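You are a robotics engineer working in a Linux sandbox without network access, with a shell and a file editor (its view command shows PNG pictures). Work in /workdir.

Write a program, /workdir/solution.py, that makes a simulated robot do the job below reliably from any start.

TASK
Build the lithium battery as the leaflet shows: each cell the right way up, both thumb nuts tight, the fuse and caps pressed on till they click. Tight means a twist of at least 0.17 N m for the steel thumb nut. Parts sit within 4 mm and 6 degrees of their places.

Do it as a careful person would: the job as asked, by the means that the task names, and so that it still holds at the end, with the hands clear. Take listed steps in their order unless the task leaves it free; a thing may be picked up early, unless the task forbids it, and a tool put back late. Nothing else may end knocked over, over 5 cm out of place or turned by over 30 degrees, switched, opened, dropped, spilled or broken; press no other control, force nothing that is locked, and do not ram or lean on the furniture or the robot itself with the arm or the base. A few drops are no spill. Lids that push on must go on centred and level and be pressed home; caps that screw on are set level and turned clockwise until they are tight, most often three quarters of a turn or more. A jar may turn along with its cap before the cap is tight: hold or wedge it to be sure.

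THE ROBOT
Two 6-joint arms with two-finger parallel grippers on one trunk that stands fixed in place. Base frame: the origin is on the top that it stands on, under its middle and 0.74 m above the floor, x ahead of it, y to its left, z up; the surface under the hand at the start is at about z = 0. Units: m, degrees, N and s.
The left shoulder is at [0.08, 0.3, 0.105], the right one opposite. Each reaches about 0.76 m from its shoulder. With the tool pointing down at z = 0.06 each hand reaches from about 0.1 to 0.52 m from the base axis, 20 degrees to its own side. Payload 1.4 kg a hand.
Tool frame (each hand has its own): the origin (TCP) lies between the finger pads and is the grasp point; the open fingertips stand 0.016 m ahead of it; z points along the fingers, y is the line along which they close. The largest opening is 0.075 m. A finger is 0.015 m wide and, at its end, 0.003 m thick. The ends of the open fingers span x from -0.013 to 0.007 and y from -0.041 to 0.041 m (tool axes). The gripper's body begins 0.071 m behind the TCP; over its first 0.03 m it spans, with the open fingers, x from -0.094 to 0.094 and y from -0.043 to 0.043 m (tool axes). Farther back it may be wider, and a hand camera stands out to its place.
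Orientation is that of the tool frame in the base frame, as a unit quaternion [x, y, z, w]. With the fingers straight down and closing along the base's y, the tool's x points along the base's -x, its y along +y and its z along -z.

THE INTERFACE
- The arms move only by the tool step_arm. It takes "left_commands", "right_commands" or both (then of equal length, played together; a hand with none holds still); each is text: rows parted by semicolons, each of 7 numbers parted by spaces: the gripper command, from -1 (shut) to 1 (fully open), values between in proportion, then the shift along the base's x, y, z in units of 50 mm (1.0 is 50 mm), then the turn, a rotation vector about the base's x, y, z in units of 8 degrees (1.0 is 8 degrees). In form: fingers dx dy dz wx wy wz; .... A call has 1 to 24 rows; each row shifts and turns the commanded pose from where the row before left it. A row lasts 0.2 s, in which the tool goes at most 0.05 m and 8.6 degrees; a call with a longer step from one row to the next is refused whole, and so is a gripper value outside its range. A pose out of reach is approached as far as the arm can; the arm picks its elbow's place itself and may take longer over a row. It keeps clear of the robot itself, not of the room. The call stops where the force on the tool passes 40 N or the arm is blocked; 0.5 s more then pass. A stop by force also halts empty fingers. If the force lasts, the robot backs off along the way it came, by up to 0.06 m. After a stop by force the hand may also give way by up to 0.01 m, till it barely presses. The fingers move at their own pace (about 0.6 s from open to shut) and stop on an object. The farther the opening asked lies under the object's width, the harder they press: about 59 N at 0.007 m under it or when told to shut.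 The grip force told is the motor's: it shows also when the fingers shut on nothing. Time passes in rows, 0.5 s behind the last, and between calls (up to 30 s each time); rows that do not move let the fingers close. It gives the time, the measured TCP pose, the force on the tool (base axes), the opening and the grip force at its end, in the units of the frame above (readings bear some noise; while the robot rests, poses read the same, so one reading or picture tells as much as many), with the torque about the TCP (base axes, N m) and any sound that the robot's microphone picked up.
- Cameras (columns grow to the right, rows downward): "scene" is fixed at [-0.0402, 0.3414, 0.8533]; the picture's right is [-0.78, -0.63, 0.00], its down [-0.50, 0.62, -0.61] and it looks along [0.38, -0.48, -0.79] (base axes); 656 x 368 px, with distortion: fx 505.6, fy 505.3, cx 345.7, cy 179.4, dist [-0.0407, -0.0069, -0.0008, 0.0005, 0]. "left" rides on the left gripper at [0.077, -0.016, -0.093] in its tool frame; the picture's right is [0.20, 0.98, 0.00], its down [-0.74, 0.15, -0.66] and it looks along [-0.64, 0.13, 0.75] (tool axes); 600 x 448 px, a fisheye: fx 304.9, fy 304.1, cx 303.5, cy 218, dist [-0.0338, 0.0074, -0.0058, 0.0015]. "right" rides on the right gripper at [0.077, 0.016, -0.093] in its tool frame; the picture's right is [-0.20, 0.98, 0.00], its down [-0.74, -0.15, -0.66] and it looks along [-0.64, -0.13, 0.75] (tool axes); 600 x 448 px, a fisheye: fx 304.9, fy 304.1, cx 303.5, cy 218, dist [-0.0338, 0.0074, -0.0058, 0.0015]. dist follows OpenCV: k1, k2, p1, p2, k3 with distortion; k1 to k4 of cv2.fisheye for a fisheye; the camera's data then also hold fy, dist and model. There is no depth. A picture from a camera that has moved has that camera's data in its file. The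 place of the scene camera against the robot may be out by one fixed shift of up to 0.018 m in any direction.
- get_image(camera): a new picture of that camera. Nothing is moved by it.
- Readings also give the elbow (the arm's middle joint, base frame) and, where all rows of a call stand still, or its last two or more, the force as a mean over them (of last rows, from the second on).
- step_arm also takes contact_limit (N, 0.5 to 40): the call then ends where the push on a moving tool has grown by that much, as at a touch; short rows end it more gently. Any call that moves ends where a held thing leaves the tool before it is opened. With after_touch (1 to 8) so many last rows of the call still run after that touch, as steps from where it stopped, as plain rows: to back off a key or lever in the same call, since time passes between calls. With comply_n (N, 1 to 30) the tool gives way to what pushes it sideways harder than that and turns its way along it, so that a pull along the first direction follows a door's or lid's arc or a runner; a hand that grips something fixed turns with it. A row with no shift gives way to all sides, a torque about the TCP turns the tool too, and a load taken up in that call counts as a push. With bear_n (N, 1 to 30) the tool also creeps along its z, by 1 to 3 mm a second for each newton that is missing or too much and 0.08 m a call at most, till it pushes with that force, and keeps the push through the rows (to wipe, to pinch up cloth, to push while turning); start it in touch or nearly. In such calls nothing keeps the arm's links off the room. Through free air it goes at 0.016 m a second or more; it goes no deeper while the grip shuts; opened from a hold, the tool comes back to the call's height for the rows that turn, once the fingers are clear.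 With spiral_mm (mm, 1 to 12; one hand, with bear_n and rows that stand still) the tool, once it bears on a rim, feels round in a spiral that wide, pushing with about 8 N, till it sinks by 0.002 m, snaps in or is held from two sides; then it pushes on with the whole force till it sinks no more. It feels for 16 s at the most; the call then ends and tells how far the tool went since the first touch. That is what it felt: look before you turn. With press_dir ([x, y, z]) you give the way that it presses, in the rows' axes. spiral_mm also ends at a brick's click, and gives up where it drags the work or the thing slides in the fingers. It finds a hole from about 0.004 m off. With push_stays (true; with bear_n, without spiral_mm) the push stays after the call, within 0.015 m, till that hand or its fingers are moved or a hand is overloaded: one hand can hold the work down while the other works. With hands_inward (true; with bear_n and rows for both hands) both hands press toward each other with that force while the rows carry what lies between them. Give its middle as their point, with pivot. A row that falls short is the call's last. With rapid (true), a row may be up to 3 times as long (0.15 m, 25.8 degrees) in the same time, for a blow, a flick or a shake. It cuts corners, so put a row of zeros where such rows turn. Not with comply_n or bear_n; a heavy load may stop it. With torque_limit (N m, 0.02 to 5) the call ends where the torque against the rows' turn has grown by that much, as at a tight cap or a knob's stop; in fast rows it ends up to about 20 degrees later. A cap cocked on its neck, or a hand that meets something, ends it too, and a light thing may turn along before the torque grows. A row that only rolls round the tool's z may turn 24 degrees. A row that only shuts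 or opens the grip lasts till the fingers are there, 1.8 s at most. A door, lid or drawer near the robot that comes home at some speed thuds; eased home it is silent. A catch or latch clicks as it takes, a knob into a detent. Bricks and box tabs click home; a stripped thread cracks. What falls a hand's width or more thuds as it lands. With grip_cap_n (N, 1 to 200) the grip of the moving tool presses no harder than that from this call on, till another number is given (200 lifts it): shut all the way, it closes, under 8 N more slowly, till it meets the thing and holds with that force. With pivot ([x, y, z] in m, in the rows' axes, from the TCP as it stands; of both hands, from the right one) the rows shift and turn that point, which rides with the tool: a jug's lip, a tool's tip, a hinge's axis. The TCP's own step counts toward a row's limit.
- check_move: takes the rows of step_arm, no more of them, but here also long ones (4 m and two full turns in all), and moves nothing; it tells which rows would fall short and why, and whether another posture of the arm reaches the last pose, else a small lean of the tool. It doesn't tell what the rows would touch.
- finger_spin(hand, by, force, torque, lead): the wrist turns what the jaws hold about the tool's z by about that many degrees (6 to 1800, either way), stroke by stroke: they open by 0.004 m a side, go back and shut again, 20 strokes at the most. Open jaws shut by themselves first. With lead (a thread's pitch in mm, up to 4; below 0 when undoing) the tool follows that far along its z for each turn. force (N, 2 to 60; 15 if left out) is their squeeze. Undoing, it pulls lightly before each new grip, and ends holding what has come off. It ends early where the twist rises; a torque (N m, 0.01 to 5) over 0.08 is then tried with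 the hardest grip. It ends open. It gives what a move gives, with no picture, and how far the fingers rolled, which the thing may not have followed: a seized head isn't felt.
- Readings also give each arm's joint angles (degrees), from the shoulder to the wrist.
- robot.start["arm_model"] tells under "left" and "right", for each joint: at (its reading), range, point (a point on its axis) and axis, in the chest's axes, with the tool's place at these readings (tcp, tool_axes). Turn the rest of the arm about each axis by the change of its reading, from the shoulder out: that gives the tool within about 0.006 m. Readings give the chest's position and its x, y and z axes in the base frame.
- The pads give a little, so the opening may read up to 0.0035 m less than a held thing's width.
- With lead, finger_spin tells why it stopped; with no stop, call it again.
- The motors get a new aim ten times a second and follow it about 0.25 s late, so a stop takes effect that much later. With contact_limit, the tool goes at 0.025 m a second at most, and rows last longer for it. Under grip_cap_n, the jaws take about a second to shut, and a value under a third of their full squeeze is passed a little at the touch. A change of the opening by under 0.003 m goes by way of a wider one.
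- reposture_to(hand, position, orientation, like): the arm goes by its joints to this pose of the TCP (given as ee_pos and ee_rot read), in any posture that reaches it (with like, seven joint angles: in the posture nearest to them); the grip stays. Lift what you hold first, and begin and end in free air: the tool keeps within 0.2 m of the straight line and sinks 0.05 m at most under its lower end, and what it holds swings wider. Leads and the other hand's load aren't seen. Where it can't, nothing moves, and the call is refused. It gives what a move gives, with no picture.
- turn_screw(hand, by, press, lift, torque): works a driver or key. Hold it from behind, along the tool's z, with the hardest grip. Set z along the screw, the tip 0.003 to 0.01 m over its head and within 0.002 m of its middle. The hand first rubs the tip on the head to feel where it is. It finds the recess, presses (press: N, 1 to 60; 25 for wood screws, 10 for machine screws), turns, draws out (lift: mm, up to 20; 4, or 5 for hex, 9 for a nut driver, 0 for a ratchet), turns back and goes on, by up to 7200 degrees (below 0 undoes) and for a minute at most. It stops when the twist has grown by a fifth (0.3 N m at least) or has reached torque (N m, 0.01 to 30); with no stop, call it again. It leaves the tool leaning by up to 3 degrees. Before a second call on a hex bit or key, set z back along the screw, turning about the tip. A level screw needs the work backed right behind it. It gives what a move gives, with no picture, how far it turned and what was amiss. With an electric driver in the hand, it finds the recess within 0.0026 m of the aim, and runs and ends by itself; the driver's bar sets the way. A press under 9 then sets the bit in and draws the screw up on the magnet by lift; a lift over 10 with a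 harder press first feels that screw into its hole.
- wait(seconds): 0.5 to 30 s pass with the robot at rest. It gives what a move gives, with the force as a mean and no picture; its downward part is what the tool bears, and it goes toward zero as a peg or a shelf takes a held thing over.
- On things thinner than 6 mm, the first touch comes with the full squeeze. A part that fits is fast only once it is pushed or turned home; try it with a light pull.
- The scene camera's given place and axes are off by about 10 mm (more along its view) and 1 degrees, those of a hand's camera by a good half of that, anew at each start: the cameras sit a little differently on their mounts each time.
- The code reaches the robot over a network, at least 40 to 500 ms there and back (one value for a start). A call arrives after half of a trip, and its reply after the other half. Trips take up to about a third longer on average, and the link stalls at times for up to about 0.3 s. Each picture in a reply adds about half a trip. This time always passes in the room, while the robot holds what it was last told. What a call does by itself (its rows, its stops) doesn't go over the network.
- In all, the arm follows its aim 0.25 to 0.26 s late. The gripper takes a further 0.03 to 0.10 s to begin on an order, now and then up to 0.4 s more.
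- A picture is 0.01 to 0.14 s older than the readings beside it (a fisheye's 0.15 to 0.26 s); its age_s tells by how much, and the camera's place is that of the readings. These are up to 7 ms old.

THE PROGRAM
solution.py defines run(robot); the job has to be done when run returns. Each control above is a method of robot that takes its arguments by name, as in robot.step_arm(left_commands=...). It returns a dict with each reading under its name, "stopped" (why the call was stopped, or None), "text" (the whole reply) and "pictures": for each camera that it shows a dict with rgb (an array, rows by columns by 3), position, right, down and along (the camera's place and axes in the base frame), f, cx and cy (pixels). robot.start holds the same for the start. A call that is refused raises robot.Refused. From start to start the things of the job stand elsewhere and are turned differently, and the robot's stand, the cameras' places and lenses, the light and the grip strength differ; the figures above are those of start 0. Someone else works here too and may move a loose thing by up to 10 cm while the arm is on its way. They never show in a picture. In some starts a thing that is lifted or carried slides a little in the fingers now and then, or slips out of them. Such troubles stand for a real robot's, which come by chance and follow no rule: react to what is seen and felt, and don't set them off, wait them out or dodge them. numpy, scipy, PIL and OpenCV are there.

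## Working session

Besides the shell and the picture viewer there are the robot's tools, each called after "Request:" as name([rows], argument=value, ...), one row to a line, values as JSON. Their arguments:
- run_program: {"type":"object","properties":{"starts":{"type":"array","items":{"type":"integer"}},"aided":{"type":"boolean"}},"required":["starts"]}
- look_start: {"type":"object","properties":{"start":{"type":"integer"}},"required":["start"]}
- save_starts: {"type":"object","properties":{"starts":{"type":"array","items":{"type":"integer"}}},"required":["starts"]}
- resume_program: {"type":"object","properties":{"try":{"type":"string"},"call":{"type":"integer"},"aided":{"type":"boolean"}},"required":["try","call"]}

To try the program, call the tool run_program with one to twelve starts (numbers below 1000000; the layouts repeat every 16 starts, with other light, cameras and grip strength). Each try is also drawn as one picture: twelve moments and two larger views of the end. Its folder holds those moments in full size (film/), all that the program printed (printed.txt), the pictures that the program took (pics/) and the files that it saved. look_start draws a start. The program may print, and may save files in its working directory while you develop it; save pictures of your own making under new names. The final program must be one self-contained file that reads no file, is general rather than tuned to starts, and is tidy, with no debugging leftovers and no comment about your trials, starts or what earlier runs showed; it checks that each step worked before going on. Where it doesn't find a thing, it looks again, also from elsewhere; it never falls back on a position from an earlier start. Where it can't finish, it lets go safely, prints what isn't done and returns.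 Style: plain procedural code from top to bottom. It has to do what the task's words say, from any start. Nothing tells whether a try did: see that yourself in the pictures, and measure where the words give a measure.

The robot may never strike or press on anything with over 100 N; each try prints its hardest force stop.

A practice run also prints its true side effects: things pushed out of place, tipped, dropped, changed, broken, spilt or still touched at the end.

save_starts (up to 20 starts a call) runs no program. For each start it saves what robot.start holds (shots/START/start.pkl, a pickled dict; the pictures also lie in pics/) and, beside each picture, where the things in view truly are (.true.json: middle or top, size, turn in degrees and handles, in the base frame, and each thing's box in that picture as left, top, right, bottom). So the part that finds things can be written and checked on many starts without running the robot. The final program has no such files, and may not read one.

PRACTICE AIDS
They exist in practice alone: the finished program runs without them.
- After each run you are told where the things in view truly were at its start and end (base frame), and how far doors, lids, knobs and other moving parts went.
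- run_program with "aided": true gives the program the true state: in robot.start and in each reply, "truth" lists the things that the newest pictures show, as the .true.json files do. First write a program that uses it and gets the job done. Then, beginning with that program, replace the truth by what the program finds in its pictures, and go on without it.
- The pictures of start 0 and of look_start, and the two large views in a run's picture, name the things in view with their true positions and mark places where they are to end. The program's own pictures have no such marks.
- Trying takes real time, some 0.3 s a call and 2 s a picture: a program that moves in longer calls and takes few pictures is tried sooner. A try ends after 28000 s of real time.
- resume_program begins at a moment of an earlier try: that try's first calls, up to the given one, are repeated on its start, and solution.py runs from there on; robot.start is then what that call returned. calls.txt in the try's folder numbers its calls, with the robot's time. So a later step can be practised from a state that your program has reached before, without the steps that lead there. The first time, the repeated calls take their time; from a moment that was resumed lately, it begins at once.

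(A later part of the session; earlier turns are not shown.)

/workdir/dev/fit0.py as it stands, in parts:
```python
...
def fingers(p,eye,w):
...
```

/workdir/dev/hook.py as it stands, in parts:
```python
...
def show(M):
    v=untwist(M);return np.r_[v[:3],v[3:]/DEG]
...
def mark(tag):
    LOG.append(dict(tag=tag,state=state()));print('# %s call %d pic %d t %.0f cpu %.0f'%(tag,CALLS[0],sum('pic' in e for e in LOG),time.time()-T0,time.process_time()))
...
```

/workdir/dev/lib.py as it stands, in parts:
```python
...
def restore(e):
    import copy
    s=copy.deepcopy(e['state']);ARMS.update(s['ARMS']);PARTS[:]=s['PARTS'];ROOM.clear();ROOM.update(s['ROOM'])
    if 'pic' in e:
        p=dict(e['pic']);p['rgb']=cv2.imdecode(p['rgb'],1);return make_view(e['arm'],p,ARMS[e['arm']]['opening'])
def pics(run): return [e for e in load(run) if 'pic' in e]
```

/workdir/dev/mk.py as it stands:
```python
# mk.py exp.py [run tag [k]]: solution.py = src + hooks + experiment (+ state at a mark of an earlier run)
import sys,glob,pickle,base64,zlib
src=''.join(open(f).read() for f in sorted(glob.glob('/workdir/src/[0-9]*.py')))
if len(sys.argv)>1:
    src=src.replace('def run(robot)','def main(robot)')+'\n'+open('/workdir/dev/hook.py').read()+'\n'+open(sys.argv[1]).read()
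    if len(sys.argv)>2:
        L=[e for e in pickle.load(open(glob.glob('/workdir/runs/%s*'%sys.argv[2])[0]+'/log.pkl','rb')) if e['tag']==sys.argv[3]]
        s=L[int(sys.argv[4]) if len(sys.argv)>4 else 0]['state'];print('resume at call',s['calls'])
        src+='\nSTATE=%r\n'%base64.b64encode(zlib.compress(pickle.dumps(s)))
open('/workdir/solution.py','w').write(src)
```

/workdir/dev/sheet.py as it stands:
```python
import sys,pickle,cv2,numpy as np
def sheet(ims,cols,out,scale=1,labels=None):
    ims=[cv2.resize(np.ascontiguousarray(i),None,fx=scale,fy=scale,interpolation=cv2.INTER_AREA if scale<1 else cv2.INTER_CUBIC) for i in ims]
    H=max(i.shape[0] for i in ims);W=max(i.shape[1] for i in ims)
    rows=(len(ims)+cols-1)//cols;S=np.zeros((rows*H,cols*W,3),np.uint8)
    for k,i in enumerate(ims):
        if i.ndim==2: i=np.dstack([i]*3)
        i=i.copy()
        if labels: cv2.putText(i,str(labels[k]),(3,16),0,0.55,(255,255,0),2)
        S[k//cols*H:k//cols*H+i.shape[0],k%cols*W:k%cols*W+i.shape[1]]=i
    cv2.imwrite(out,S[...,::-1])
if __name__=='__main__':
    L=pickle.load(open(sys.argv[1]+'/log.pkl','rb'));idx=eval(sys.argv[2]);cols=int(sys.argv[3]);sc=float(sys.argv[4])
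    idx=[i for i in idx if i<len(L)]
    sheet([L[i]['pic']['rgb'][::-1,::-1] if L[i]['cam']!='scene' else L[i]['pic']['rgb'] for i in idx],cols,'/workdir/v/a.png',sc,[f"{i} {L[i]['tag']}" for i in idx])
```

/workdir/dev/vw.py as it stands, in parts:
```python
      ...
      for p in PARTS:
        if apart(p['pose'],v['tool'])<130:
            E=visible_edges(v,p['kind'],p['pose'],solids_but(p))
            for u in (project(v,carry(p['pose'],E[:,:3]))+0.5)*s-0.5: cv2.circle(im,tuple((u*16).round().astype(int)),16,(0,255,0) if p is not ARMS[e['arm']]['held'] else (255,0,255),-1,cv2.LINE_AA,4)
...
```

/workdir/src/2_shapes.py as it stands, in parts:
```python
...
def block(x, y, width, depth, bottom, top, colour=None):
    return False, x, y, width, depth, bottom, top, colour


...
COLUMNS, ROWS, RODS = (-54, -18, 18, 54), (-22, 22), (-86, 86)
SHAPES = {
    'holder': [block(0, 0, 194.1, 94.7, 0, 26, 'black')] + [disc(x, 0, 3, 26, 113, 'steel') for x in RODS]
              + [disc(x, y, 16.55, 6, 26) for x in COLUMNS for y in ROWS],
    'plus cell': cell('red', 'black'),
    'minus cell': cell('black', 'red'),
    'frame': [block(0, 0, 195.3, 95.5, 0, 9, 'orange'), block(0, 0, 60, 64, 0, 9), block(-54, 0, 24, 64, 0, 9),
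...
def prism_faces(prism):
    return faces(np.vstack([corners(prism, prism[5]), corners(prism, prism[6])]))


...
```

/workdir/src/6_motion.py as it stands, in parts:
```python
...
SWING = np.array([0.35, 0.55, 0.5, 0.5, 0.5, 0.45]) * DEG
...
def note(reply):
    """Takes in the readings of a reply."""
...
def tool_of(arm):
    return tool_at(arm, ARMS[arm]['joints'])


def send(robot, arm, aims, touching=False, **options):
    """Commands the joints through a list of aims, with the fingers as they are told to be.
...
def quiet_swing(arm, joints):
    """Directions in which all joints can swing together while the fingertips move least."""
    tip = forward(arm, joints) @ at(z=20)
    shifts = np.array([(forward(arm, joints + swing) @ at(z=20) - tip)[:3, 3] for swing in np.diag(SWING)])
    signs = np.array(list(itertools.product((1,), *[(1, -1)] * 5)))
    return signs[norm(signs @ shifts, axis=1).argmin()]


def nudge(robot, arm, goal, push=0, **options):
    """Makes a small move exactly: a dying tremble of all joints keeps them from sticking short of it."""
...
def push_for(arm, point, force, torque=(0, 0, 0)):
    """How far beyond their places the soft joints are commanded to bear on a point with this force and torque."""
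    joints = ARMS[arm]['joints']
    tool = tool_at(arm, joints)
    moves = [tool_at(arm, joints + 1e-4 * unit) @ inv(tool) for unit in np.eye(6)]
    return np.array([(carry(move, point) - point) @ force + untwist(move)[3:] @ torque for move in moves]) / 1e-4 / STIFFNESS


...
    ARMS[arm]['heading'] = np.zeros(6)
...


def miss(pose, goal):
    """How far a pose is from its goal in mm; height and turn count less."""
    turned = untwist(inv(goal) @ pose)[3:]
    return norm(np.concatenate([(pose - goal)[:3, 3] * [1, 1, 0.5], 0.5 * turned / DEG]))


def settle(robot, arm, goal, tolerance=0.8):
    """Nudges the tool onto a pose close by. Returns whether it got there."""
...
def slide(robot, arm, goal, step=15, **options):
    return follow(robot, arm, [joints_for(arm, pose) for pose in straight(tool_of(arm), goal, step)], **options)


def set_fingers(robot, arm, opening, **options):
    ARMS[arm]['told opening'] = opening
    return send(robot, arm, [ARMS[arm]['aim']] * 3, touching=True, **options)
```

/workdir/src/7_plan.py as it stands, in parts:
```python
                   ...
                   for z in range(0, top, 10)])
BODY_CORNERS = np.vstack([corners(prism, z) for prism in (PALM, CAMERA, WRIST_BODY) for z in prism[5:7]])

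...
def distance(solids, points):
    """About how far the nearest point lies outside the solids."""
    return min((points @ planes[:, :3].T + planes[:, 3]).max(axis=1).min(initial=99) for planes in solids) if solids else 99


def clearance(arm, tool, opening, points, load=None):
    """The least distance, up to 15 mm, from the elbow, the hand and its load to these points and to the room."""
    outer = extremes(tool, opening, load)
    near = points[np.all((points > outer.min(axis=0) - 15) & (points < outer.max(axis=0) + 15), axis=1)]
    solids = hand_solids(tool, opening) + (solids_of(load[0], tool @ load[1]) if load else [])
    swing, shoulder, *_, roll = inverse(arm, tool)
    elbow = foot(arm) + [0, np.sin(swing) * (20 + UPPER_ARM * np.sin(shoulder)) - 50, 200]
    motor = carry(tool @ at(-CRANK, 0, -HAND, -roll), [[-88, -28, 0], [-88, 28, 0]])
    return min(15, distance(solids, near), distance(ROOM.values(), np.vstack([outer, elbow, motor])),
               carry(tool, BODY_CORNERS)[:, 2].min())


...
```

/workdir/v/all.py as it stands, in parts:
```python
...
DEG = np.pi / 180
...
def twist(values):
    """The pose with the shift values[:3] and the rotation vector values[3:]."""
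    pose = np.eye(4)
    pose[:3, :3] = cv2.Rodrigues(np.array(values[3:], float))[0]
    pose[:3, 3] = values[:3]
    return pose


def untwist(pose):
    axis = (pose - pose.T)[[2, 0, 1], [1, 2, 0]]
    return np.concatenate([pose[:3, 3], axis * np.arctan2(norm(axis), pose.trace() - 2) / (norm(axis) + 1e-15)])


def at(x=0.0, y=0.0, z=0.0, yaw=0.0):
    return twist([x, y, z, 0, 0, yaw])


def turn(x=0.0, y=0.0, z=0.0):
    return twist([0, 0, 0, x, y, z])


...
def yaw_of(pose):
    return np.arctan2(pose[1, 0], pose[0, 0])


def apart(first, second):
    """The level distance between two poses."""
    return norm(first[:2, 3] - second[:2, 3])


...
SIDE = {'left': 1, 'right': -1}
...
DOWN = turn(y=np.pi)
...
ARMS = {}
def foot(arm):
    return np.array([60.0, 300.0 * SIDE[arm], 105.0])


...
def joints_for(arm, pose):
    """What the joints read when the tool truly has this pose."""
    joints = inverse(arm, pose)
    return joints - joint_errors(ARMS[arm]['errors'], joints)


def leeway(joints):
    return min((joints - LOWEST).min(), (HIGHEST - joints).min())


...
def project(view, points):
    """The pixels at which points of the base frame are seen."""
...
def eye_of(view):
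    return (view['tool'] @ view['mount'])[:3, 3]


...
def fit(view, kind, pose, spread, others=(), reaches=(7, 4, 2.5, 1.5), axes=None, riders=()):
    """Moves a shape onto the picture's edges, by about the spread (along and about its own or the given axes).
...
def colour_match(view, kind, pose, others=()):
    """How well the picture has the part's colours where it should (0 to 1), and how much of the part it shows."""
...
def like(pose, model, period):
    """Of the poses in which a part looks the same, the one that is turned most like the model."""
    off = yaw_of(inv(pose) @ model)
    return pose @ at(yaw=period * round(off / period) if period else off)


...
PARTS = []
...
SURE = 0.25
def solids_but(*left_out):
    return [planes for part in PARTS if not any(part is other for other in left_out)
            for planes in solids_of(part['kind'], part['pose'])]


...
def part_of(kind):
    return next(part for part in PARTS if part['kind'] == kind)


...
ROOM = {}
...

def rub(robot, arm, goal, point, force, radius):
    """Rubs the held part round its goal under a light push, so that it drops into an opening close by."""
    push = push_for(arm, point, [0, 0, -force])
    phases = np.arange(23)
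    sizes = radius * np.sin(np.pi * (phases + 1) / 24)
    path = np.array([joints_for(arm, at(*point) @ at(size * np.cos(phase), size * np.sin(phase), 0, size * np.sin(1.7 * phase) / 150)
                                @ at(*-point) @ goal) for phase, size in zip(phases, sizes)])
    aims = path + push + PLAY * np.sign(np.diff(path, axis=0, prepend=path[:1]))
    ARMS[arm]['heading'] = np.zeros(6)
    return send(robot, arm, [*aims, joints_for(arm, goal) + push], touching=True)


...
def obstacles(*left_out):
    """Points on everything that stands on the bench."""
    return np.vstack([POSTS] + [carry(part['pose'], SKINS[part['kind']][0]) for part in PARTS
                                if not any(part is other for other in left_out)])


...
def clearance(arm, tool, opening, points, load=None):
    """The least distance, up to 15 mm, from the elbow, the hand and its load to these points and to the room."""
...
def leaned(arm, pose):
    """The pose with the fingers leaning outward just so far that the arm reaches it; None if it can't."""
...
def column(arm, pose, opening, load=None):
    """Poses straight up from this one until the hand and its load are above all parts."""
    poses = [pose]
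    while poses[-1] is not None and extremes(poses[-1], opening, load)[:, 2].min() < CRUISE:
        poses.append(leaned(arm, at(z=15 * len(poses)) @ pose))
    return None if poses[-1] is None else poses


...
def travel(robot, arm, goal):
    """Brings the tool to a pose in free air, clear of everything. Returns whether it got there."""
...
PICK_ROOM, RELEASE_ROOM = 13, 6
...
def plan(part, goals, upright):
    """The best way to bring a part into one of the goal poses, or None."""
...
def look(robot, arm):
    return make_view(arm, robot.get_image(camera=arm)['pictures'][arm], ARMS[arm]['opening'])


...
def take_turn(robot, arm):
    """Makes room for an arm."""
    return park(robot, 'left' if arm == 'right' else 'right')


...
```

```bash
cd /workdir
python3 - <<'E'
p='src/6_motion.py';s=open(p).read()
a=s.index('def rub(');b=s.index('def miss(')
s=s[:a]+'''def work_down(robot, arm, start, end, point, force, radius=0.0):
    """Lowers a held part with trembling joints and a growing push, circling so that it finds an opening close by."""
    swing = SWING * quiet_swing(arm, joints_for(arm, end))
    push, aims = push_for(arm, point, [0, 0, -force]), []
    for index, tremble in enumerate([1, -1] * 10 + [0.8, -0.6, 0.4, 0]):
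        size = radius * np.clip((17 - index) / 4, 0, 1)
        circle = at(*point) @ at(size * np.cos(0.9 * index), size * np.sin(0.9 * index), 0, size * np.sin(1.5 * index) / 200) @ at(*-point)
        pose = circle @ start @ twist(untwist(inv(start) @ end) * min(1, index / 10))
        aims.append(joints_for(arm, pose) + push * min(1, index / 19) ** 3 + tremble * swing)
    ARMS[arm]['heading'] = np.zeros(6)
    return send(robot, arm, aims, touching=True)


'''+s[b:]
open(p,'w').write(s)
E
cat > src/90_track.py <<'E'


# ---------------------------------------------------------------- keeping track of the parts

NEAR = np.array([5, 5, 2, 0.4 * DEG, 0.4 * DEG, 4 * DEG])
SEATED = np.array([1, 1, 1, 0.5 * DEG, 0.5 * DEG, 1 * DEG])
IN_HAND = np.array([4, 1, 4, 1 * DEG, 8 * DEG, 3 * DEG])
SHAKEN = np.array([5, 5, 5, 1.2 * DEG, 1.2 * DEG, 1.5 * DEG])
REACHES = (10, 7, 4, 2.5, 1.5)


def level(pose):
    return at(*pose[:3, 3], yaw_of(pose))


def sight(view, part, spread, axes=None):
    """Fits a part near where it is believed to be. Returns its pose, how sure that is, and how many edges show."""
    others = solids_but(part)
    pose, support, count = fit(view, part['kind'], part['pose'], spread, others, REACHES, axes)
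    return pose, support * np.sqrt(colour_match(view, part['kind'], pose, others)[0]), count


def riders():
    return [part for part in PARTS if part['seat'] is not None]


def move_stack(pose):
    part_of('holder')['pose'] = pose
    for part in riders():
        part['pose'] = pose @ part['seat']


def fit_stack(view, pose, spread):
    return fit(view, 'holder', pose, spread, solids_but(part_of('holder'), *riders()), (16, *REACHES), view['tool'],
               [(part['kind'], part['seat']) for part in riders()])


def sight_stack(view):
    """Fits the holder together with all that it bears. Returns whether it is seen where it should be."""
    pose, support, count = fit_stack(view, part_of('holder')['pose'], SHAKEN)
    if support > 0.4:
        move_stack(pose)
    return support > 0.4


def sight_load(view):
    """Measures how the held part sits in the fingers. Returns whether it is seen there."""
    part = ARMS[view['arm']]['held']
    part['pose'] = view['tool'] @ part['in hand']
    pose, sure, count = sight(view, part, IN_HAND, view['tool'])
    shift = untwist(inv(view['tool']) @ pose @ inv(part['pose']) @ view['tool'])
    if sure > SURE and (count > 0.9 * part['edges'] or norm(shift[:3]) > 1.5 or norm(shift[3:]) > 3.5 * DEG):
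        part.update({'pose': pose, 'in hand': inv(view['tool']) @ pose, 'edges': max(count, part['edges'])})
    return sure > SURE
E
cat > dev/x0.py <<'E'
_sight=sight;_fs=fit_stack;VERB=[1]
def sight(view,part,spread,axes=None):
    r=_sight(view,part,spread,axes)
    if VERB[0]: print('   %s'%part['kind'],show(inv(part['pose'])@r[0]),'s%.2f n%d'%r[1:])
    return r
def fit_stack(view,pose,spread):
    r=_fs(view,pose,spread)
    if VERB[0]: print('   stack',show(inv(pose)@r[0]),'s%.2f n%d'%r[1:])
    return r
def watch(robot,arm,A):
    view=look(robot,arm);sight_load(view)
    if A:
        sight_stack(view)
        if A['kind']!='holder': A['pose']=sight(view,A,SEATED)[0]
    return view
def F(robot,arm): return np.array(robot.last[arm+'_contact_force'])
def xpick(robot,p,w):
    arm=w['arm'];print(p['kind'],arm,round(w['cost'],2),show(w['grasp']))
    take_turn(robot,arm);ARMS[arm]['told opening']=w['width']+PICK_ROOM;p['pose']=w['start']
    ok=travel(robot,arm,column(arm,w['start']@w['grasp'],45)[-1]);assert ok;p['pose']=level(sight(look(robot,arm),p,NEAR)[0])
    g=lambda: p['pose']@w['grasp']
    ok=travel(robot,arm,leaned(arm,at(z=32)@g()));assert ok;p['pose']=level(sight(look(robot,arm),p,NEAR)[0])
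    slide(robot,arm,at(z=4)@g());p['pose']=level(sight(look(robot,arm),p,NEAR)[0]);settle(robot,arm,g(),1.0)
    r=set_fingers(robot,arm,0);print('w',round(ARMS[arm]['opening'],1),r[arm+'_grip_force'])
    p['in hand']=inv(tool_of(arm))@p['pose'];ARMS[arm]['held']=p;p['edges']=0
    slide(robot,arm,leaned(arm,at(z=25)@tool_of(arm)));watch(robot,arm,None);print('in hand',show(p['in hand']@w['grasp']))
def xhover(robot,p,w,A,seat,entry):
    arm=w['arm']
    goal=lambda z: A['pose']@at(z=z)@seat@inv(p['in hand'])
    ok=travel(robot,arm,column(arm,goal(0),32,(p['kind'],p['in hand']))[-1]);assert ok;watch(robot,arm,A)
    ok=travel(robot,arm,leaned(arm,goal(entry+12)));assert ok;watch(robot,arm,A)
    return goal
def xenter(robot,p,arm,A,seat,entry,force,radius=1.6):
    goal=lambda z: A['pose']@at(z=z)@seat@inv(p['in hand']);off=lambda: show(inv(A['pose']@seat)@p['pose'])
    for k in range(4):
        for i in range(3):
            nudge(robot,arm,goal(entry+3));watch(robot,arm,A);e=off()
            if norm(e[:2])<1.2 and abs(e[2]-entry-3)<1.5 and abs(e[5])<0.7: break
        work_down(robot,arm,goal(entry+2),goal(entry-1),p['pose'][:3,3].copy(),force,radius);watch(robot,arm,A);print('from',e,'to',off(),F(robot,arm))
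        if off()[2]<entry-4: return True
def xhome(robot,p,arm,A,seat,force):
    goal=lambda z: A['pose']@at(z=z)@seat@inv(p['in hand']);off=lambda: show(inv(A['pose']@seat)@p['pose'])
    work_down(robot,arm,goal(off()[2]-2),goal(0),p['pose'][:3,3].copy(),force);watch(robot,arm,A);print('home',off(),F(robot,arm))
def xrelease(robot,p,w,A,seat):
    arm=w['arm'];H=part_of('holder')
    nudge(robot,arm,tool_of(arm),touching=True);set_fingers(robot,arm,w['width']+RELEASE_ROOM);ARMS[arm]['held']=None;p['pose']=A['pose']@seat
    slide(robot,arm,leaned(arm,at(z=35)@tool_of(arm)));v=look(robot,arm);sight_stack(v);p['pose']=A['pose']@seat;p['pose']=sight(v,p,2*SEATED)[0];print('end',show(inv(A['pose']@seat)@p['pose']))
    p['seat']=inv(H['pose'])@(A['pose']@seat if 'cell' in p['kind'] else p['pose'])
def xall(robot,p,A,seats,entry,force=5,w=None):
    w=w or plan(p,[level(A['pose'])@g for g in seats],entry+5);seat=inv(level(A['pose']))@w['end']
    xpick(robot,p,w);xhover(robot,p,w,A,seat,entry);p['w']=w;p['to']=seat;mark('hover '+p['kind'])
    assert xenter(robot,p,w['arm'],A,seat,entry,force);xhome(robot,p,w['arm'],A,seat,4);xrelease(robot,p,w,A,seat);mark('placed '+p['kind'])
def xmove(robot,p,goals):
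    w=plan(p,goals,10);arm=w['arm'];xpick(robot,p,w);g=w['end']@inv(p['in hand'])
    travel(robot,arm,at(z=6)@g);work_down(robot,arm,at(z=5)@g,g,w['end'][:3,3].copy(),3);nudge(robot,arm,tool_of(arm),touching=True)
    set_fingers(robot,arm,w['width']+PICK_ROOM);ARMS[arm]['held']=None;p['pose']=w['end'];slide(robot,arm,leaned(arm,at(z=35)@tool_of(arm)))
E
cat dev/x0.py > dev/e8.py; cat >> dev/e8.py <<'E'
def dev(robot):
    note(robot.start);H=part_of('holder');VERB[0]=0
    free={'plus cell':[at(x,y,6) for x in COLUMNS[::2] for y in ROWS],'minus cell':[at(x,y,6) for x in COLUMNS[1::2] for y in ROWS]}
    for p in riders(): p['seat']=min(free[p['kind']],key=lambda g:apart(g,p['seat']))
    move_stack(at(358,-92,0,yaw_of(H['pose'])))
    for p in [p for p in PARTS if 'cell' in p['kind'] and p['seat'] is None]:
        S=[g for g in free[p['kind']] if all(apart(o['seat'],g)>1 for o in riders())]
        w=plan(p,[level(H['pose'])@g for g in S],25);print(w and w['cost'])
        if not w or w['cost']>1.6: xmove(robot,p,[at(270,30)])
        xall(robot,p,H,S,20)
    mark('cells');VERB[0]=1
    xall(robot,part_of('frame'),H,[at(z=76)],37,3)
E
python3 dev/mk.py dev/e8.py 014_start0 "placed minus cell"
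```

```text
resume at call 261
```

Request:
resume_program(try="014_start0", call=261)

```text
start 0: the program ran to its end; ended at 740 s after 93 calls; force stops 0; side effects: bat frame is still touched; picture: runs/018_start0/film.png
truly, at the start (base frame, m): 
truly, at the end (base frame, m): black cell holder middle [0.358, -0.092, 0.057], turned -89.0 degrees; lithium cell middle [0.337, -0.11, 0.041], turned -134.0 degrees; lithium cell middle [0.38, -0.037, 0.041], turned -175.0 degrees; lithium cell middle [0.382, -0.146, 0.041], turned -152.0 degrees; lithium cell middle [0.338, -0.147, 0.041], turned -167.0 degrees; lithium cell middle [0.335, -0.038, 0.041], turned 61.0 degrees; lithium cell middle [0.381, -0.109, 0.041], turned -11.0 degrees; lithium cell middle [0.335, -0.074, 0.041], turned -145.0 degrees; lithium cell middle [0.38, -0.073, 0.041], turned 32.0 degrees; orange cell frame middle [0.358, -0.091, 0.117], turned -89.0 degrees; wide copper link middle [0.467, -0.133, 0.009], turned -99.0 degrees; red terminal link middle [0.466, 0.199, 0.019], turned -16.0 degrees; black terminal link middle [0.502, 0.006, 0.019], turned -4.0 degrees; grey battery cover middle [0.439, -0.329, 0.016], turned -85.0 degrees; steel thumb nut middle [0.167, -0.096, 0.009], turned -101.0 degrees; steel thumb nut middle [0.22, -0.17, 0.009], turned 108.0 degrees
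5  0.6  0.5 -0.6  0. ]
# placed minus cell call 317 pic 22 t 344 cpu 10
# cells call 317 pic 22 t 344 cpu 10
frame right 1.77 [ -36.    -3.4   18.8 -118.7  118.7   16.7]
   frame [-1.9 -1.4 -0.3 -0.4  0.3 -0.1] s0.93 n405
   frame [ 1.2  1.1  0.2 -0.4  0.2  0. ] s0.94 n460
   frame [-0.1  0.9 -0.1 -0.4  0.2  0.2] s0.90 n443
w 11.7 59.2
   frame [-0.3 -0.7  0.2 -0.6  0.1  0.1] s0.91 n415
in hand [ 0.8 -0.1 -1.1 -0.1  0.9  0.1]
   frame [-0.   0.  -0.  -0.1 -0.  -0. ] s0.84 n415
   stack [-0.2  2.3  0.2  0.9 -0.4 -0.1] s0.59 n496
   frame [ 0.  0. -0. -0.  0.  0.] s0.85 n416
   stack [-0.7 -0.   0.5 -0.   0.4  0. ] s0.64 n473
# hover frame call 334 pic 28 t 381 cpu 12
   frame [-0.  0. -0. -0.  0.  0.] s0.84 n416
   stack [ 0.7  0.6  0.1  0.1 -0.  -0.2] s0.65 n470
   frame [-0.  0. -0.  0.  0.  0.] s0.85 n416
   stack [ 0.1 -0.1  0.2 -0.1 -0.  -0. ] s0.67 n481
   frame [-0. -0.  0.  0.  0.  0.] s0.85 n416
   stack [-0.6 -0.1 -0.6 -0.1  0.1  0.1] s0.66 n466
from [ 0.3 -1.1 38.9 -0.1  0.1  0.3] to [ 0.5 -1.4 34.8 -0.4  0.3 -0.3] [0.2 1.3 0. ]
   frame [ 0.  0. -0. -0.  0.  0.] s0.84 n416
   stack [ 0.6 -0.   0.3  0.1 -0.  -0.1] s0.66 n476
   frame [-0.  0. -0.  0. -0.  0.] s0.85 n417
   stack [-0.9 -0.2 -0.  -0.1  0.1  0.2] s0.68 n454
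from [ 0.6  0.4 40.3 -0.1  0.3 -0.2] to [-1.1 -1.  33.5 -0.7  0.   0.1] [-0.4 -1.4 -1.4]
   frame [ 0. -0.  0. -0.  0.  0.] s0.85 n417
   stack [ 0.9  0.3  0.4  0.1 -0.1 -0.2] s0.65 n474
   frame [-0. -0.  0. -0.  0.  0.] s0.86 n417
   stack [-1.1 -0.4 -0.3  0.   0.1  0.2] s0.66 n477
   frame [ 0.  0. -0.  0. -0. -0.] s0.84 n417
   stack [ 0.5  0.2 -0.2 -0.2  0.  -0.2] s0.66 n455
from [ 0.3  0.7 40.1 -0.1 -0.1 -0.1] to [-0.7 -1.5 34.  -0.3  0.2  0.2] [ 0.7  0.6 -1. ]
   frame [ 0.  0.  0. -0. -0.  0.] s0.84 n417
   stack [ 0.9  0.3  0.5  0.2 -0.1 -0.1] s0.67 n475
   frame [-0.  0. -0.  0.  0.  0.] s0.85 n417
   stack [ 0.   0.3 -0.5 -0.1  0.  -0.1] s0.66 n464
from [-0.2  0.  40.2 -0.1  0.3  0.1] to [-1.  -1.1 35.8 -0.4  0.4  0.1] [-0.4 -0.6 -0.2]
Traceback (most recent call last):
  File "solution.py", line 1165, in run
    dev(w)
    ~~~^^^
  File "solution.py", line 1236, in dev
    xall(robot,part_of('frame'),H,[at(z=76)],37,3)
    ~~~~^^^^^^^^^^^^^^^^^^^^^^^^^^^^^^^^^^^^^^^^^^
  File "solution.py", line 1220, in xall
    assert xenter(robot,p,w['arm'],A,seat,entry,force);xhome(robot,p,w['arm'],A,seat,4);xrelease(robot,p,w,A,seat);mark('placed '+p['kind'])
           ~~~~~~^^^^^^^^^^^^^^^^^^^^^^^^^^^^^^^^^^^^^
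AssertionError
```

```bash
cd /workdir; sed -i 's/goal(entry+2),goal(entry-1)/goal(entry+2),goal(entry-4)/' dev/x0.py; cat dev/x0.py > dev/e8.py; cat >> dev/e8.py <<'E'
def dev(robot):
    note(robot.start);H=part_of('holder');VERB[0]=0
    p=part_of('frame');w=p['w'];seat=p['to']
    assert xenter(robot,p,w['arm'],H,seat,37,3);xhome(robot,p,w['arm'],H,seat,4);xrelease(robot,p,w,H,seat);mark('placed frame')
    for k,x in(('red link',-54),('wide link',0),('black link',54)):
        Fr=part_of('frame');Fr['seat']=like(Fr['seat'],at(),np.pi);move_stack(H['pose'])
        q=part_of(k);w=plan(q,[level(Fr['pose'])@at(x)],14);print(w and w['cost'])
        if not w or w['cost']>1.8: xmove(robot,q,[at(260,40,0,a) for a in (0,1.5,3,4.5)])
        xall(robot,q,Fr,[at(x)],9,3)
    xall(robot,part_of('cover'),H,[at(z=85)],28,3)
E
python3 dev/mk.py dev/e8.py 018_start0 "hover frame"
```

```text
resume at call 334
```

Request:
resume_program(try="018_start0", call=334)

```text
start 0: the program ran to its end; ended at 814 s after 60 calls; force stops 0; side effects: bat plus is still touched; picture: runs/019_start0/film.png
truly, at the start (base frame, m): 
truly, at the end (base frame, m): black cell holder middle [0.358, -0.092, 0.056], turned -89.0 degrees; lithium cell middle [0.337, -0.111, 0.041], turned -133.0 degrees; lithium cell middle [0.38, -0.038, 0.041], turned -175.0 degrees; lithium cell middle [0.382, -0.146, 0.041], turned -152.0 degrees; lithium cell middle [0.338, -0.147, 0.041], turned -167.0 degrees; lithium cell middle [0.335, -0.039, 0.041], turned 61.0 degrees; lithium cell middle [0.381, -0.109, 0.041], turned -11.0 degrees; lithium cell middle [0.335, -0.075, 0.041], turned -145.0 degrees; lithium cell middle [0.38, -0.074, 0.041], turned 32.0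 degrees; orange cell frame middle [0.358, -0.093, 0.08], turned -88.0 degrees; wide copper link middle [0.467, -0.133, 0.009], turned -99.0 degrees; red terminal link middle [0.361, -0.046, 0.107], turned -88.0 degrees; black terminal link middle [0.502, 0.006, 0.019], turned -4.0 degrees; grey battery cover middle [0.439, -0.329, 0.016], turned -85.0 degrees; steel thumb nut middle [0.167, -0.096, 0.009], turned -101.0 degrees; steel thumb nut middle [0.22, -0.17, 0.009], turned 108.0 degrees
from [-0.6  0.8 39.5 -0.1 -0.   0.3] to [ 0.2 -1.5 31.2 -0.2  0.1  0. ] [ 0.6  0.8 -0.7]
home [ 0.5 -0.2 -0.  -0.1  0.3  0.3] [-0.9  0.2 -0.2]
end [ 1.1 -0.7 -0.1  0.1  0.2  0.5]
# placed frame call 344 pic 4 t 160 cpu 1
1.1030691375994253
red link left 1.1 [ -2.5 -12.7  29.3 -21.4 162.7   3. ]
w 12.6 59.0
in hand [-3.5  0.1 -0.4 -0.5  2.7  0.7]
# hover red link call 362 pic 10 t 198 cpu 3
from [ 1.9 -0.5 17.9  0.1 -1.1 -0. ] to [ 5.   3.1 15.  -0.3  0.1 -0.9] [ 0.2 -0.6 10.7]
from [ 2.3  1.9 17.   0.1 -0.4  0.1] to [ 2.1  1.4 17.4  0.6  0.1 -0.5] [-0.2  0.9 12. ]
from [ 5.9  2.5 11.9  1.  -0.2  0.5] to [-1.8  0.1 18.8  1.8  3.8  0.8] [-0.6  0.3 13.2]
from [-3.1  0.6 18.1  0.9  0.2  0.1] to [ 2.8  4.7 14.4  1.9 -2.1 -1. ] [-1.5  4.9 21.9]
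Traceback (most recent call last):
  File "solution.py", line 1165, in run
    dev(w)
    ~~~^^^
  File "solution.py", line 1233, in dev
    xall(robot,q,Fr,[at(x)],9,3)
    ~~~~^^^^^^^^^^^^^^^^^^^^^^^^
  File "solution.py", line 1220, in xall
    assert xenter(robot,p,w['arm'],A,seat,entry,force);xhome(robot,p,w['arm'],A,seat,4);xrelease(robot,p,w,A,seat);mark('placed '+p['kind'])
           ~~~~~~^^^^^^^^^^^^^^^^^^^^^^^^^^^^^^^^^^^^^
AssertionError
```

```bash
cd /workdir; export OMP_NUM_THREADS=1; sed -i "s/visible_edges(v,p\['kind'\],p\['pose'\],solids_but(p))/visible_edges(v,p['kind'],p['pose'],solids_but(p))/; s/if apart(p\['pose'\],v\['tool'\])<130:/if apart(p['pose'],v['tool'])<130 and (p['seat'] is None or 'cell' not in p['kind'] or os.environ.get('CELLS')):/" dev/vw.py; CROP=150,450,60,330 python3 dev/vw.py 019 "[3,6,7,9,12,13]" 3 0.6
```

```text
(no output)
```

View /workdir/v/a.png

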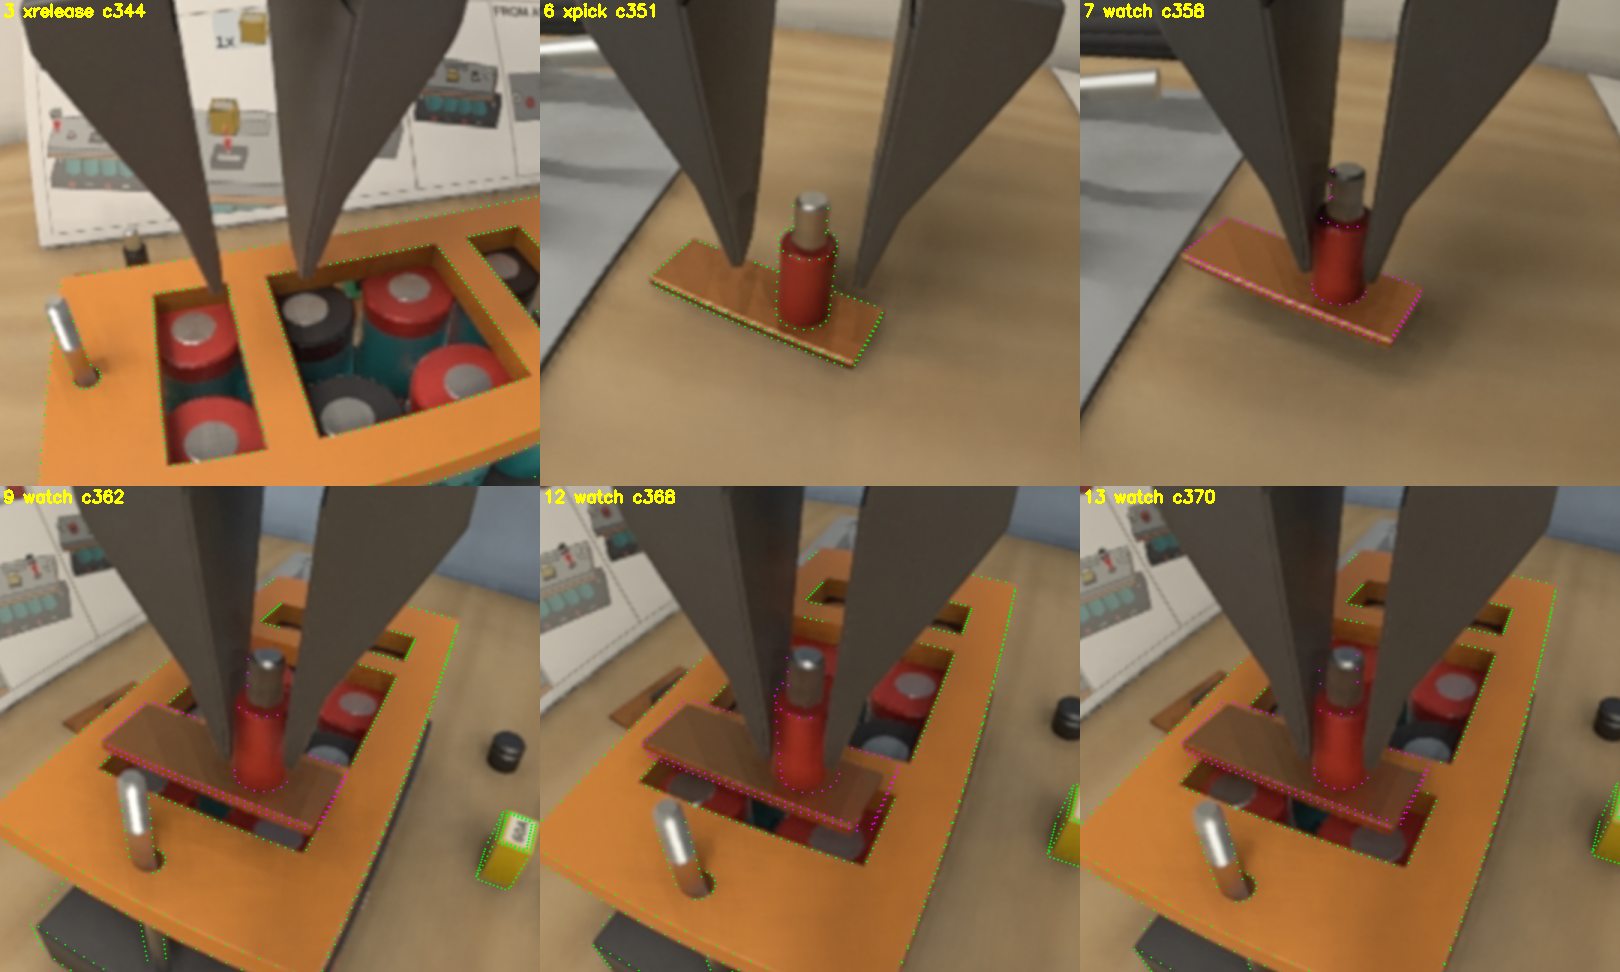

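```bash
cd /workdir; cat dev/x0.py > dev/e10.py; cat >> dev/e10.py <<'E'
def dev(robot):
    note(robot.start);VERB[0]=0
    for p in PARTS:
        if 'cell' in p['kind'] or p['kind']=='holder': continue
        top=max(q[6] for q in SHAPES[p['kind']]);n=0
        for arm in SIDE:
            for yaw,tilt,h in((0,0,25),(70,10,18),(-70,20,12),(30,35,12),(-110,0,30),(110,25,20),(0,20,14)):
                sw=np.arctan2(*(p['pose'][:2,3]-foot(arm)[:2])[::-1])
                g=at(*p['pose'][:2,3],top+h,sw+yaw*DEG)@turn(y=-tilt*DEG)@DOWN
                if n>=6 or leeway(joints_for(arm,g))<4*DEG or clearance(arm,g,60,obstacles(p))<6: continue
                take_turn(robot,arm);ARMS[arm]['told opening']=60
                if travel(robot,arm,g): p['pose']=at(*sight(look(robot,arm),p,NEAR)[0][:2,3],0,yaw_of(p['pose']));n+=1
        print(p['kind'],n,end='; ')
E
python3 dev/mk.py dev/e10.py 012_start1 surveyed
```

```text
resume at call 54
```

Request:
resume_program(try="012_start1", call=54)

```text
start 1: the program ran to its end; ended at 590 s after 131 calls; force stops 0; side effects: none; picture: runs/020_start1/film.png
truly, at the start (base frame, m): 
truly, at the end (base frame, m): 
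frame 6; cover 6; wide link 6; black link 2; red link 6; black cap 2; nut 5;   TEXT@170 the left forearm leant on something, up to 5 N
red cap 2; fuse 3; nut 0;
```

```bash
cd /workdir; python3 dev/mk.py dev/e10.py 012_start0 surveyed
```

```text
resume at call 27
```

Request:
resume_program(try="012_start0", call=27)

```text
start 0: the program ran to its end; ended at 654 s after 178 calls; force stops 0; side effects: none; picture: runs/021_start0/film.png
truly, at the start (base frame, m): 
truly, at the end (base frame, m): 
frame 6; cover 6; wide link 5; black link 1; red link 3;   TEXT@99 the left forearm leant on something, up to 8 N
black cap 6; nut 6; nut 6; red cap 6; fuse 6;
```

```bash
cd /workdir; export OMP_NUM_THREADS=1; cat > /tmp/a.py <<'E'
exec(open('/workdir/dev/lib.py').read())
np.set_printoptions(precision=0)
for run,c in(('020',170),('021',99)):
    for e in pics(run):
        if abs(e['state']['calls']-c)<6:
            restore(e);print(run,e['state']['calls'],e['arm'],*[(a,ARMS[a]['joints']/DEG,tool_of(a)[:3,3]) for a in SIDE])
E
python3 /tmp/a.py; sed -n '1,3p' runs/021_start0/calls.txt; grep -E "^ *(9[6-9]|10[01])\b" runs/021_start0/calls.txt | cut -c1-200; ls runs/021_start0/pics | head -5
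```

```text
020 166 right ('left', array([ 18., -15., 100.,  84.,  -1.,  22.]), array([226., 381., 196.])) ('right', array([ 20., -18., 138.,  61.,   2.,  95.]), array([ 215., -200.,   47.]))
020 171 left ('left', array([-73.,  44.,  59.,  41., -17., -27.]), array([ 263., -215.,   72.])) ('right', array([ -2., -18., 102.,  84.,   4.,  -3.]), array([ 236., -317.,  198.]))
021 97 left ('left', array([-20.,  31.,  77.,  73.,  -1., 102.]), array([468., 202.,  71.])) ('right', array([ -3., -22., 105.,  84.,   1.,  -2.]), array([ 237., -310.,  200.]))
021 101 left ('left', array([-71.,  45.,  53.,  51., -20., -30.]), array([ 277., -207.,   89.])) ('right', array([ -3., -22., 105.,  84.,   2.,  -2.]), array([ 236., -314.,  200.]))
1 3.9 s step_arm
2 7.3 s step_arm
3 7.6 s get_image
96 304.1 s step_arm
97 304.4 s get_image
98 310.2 s step_arm
99 315.7 s step_arm
100 316.7 s step_arm
101 317.0 s get_image
038_left.json
038_left.png
042_right.json
042_right.png
045_right.json
```

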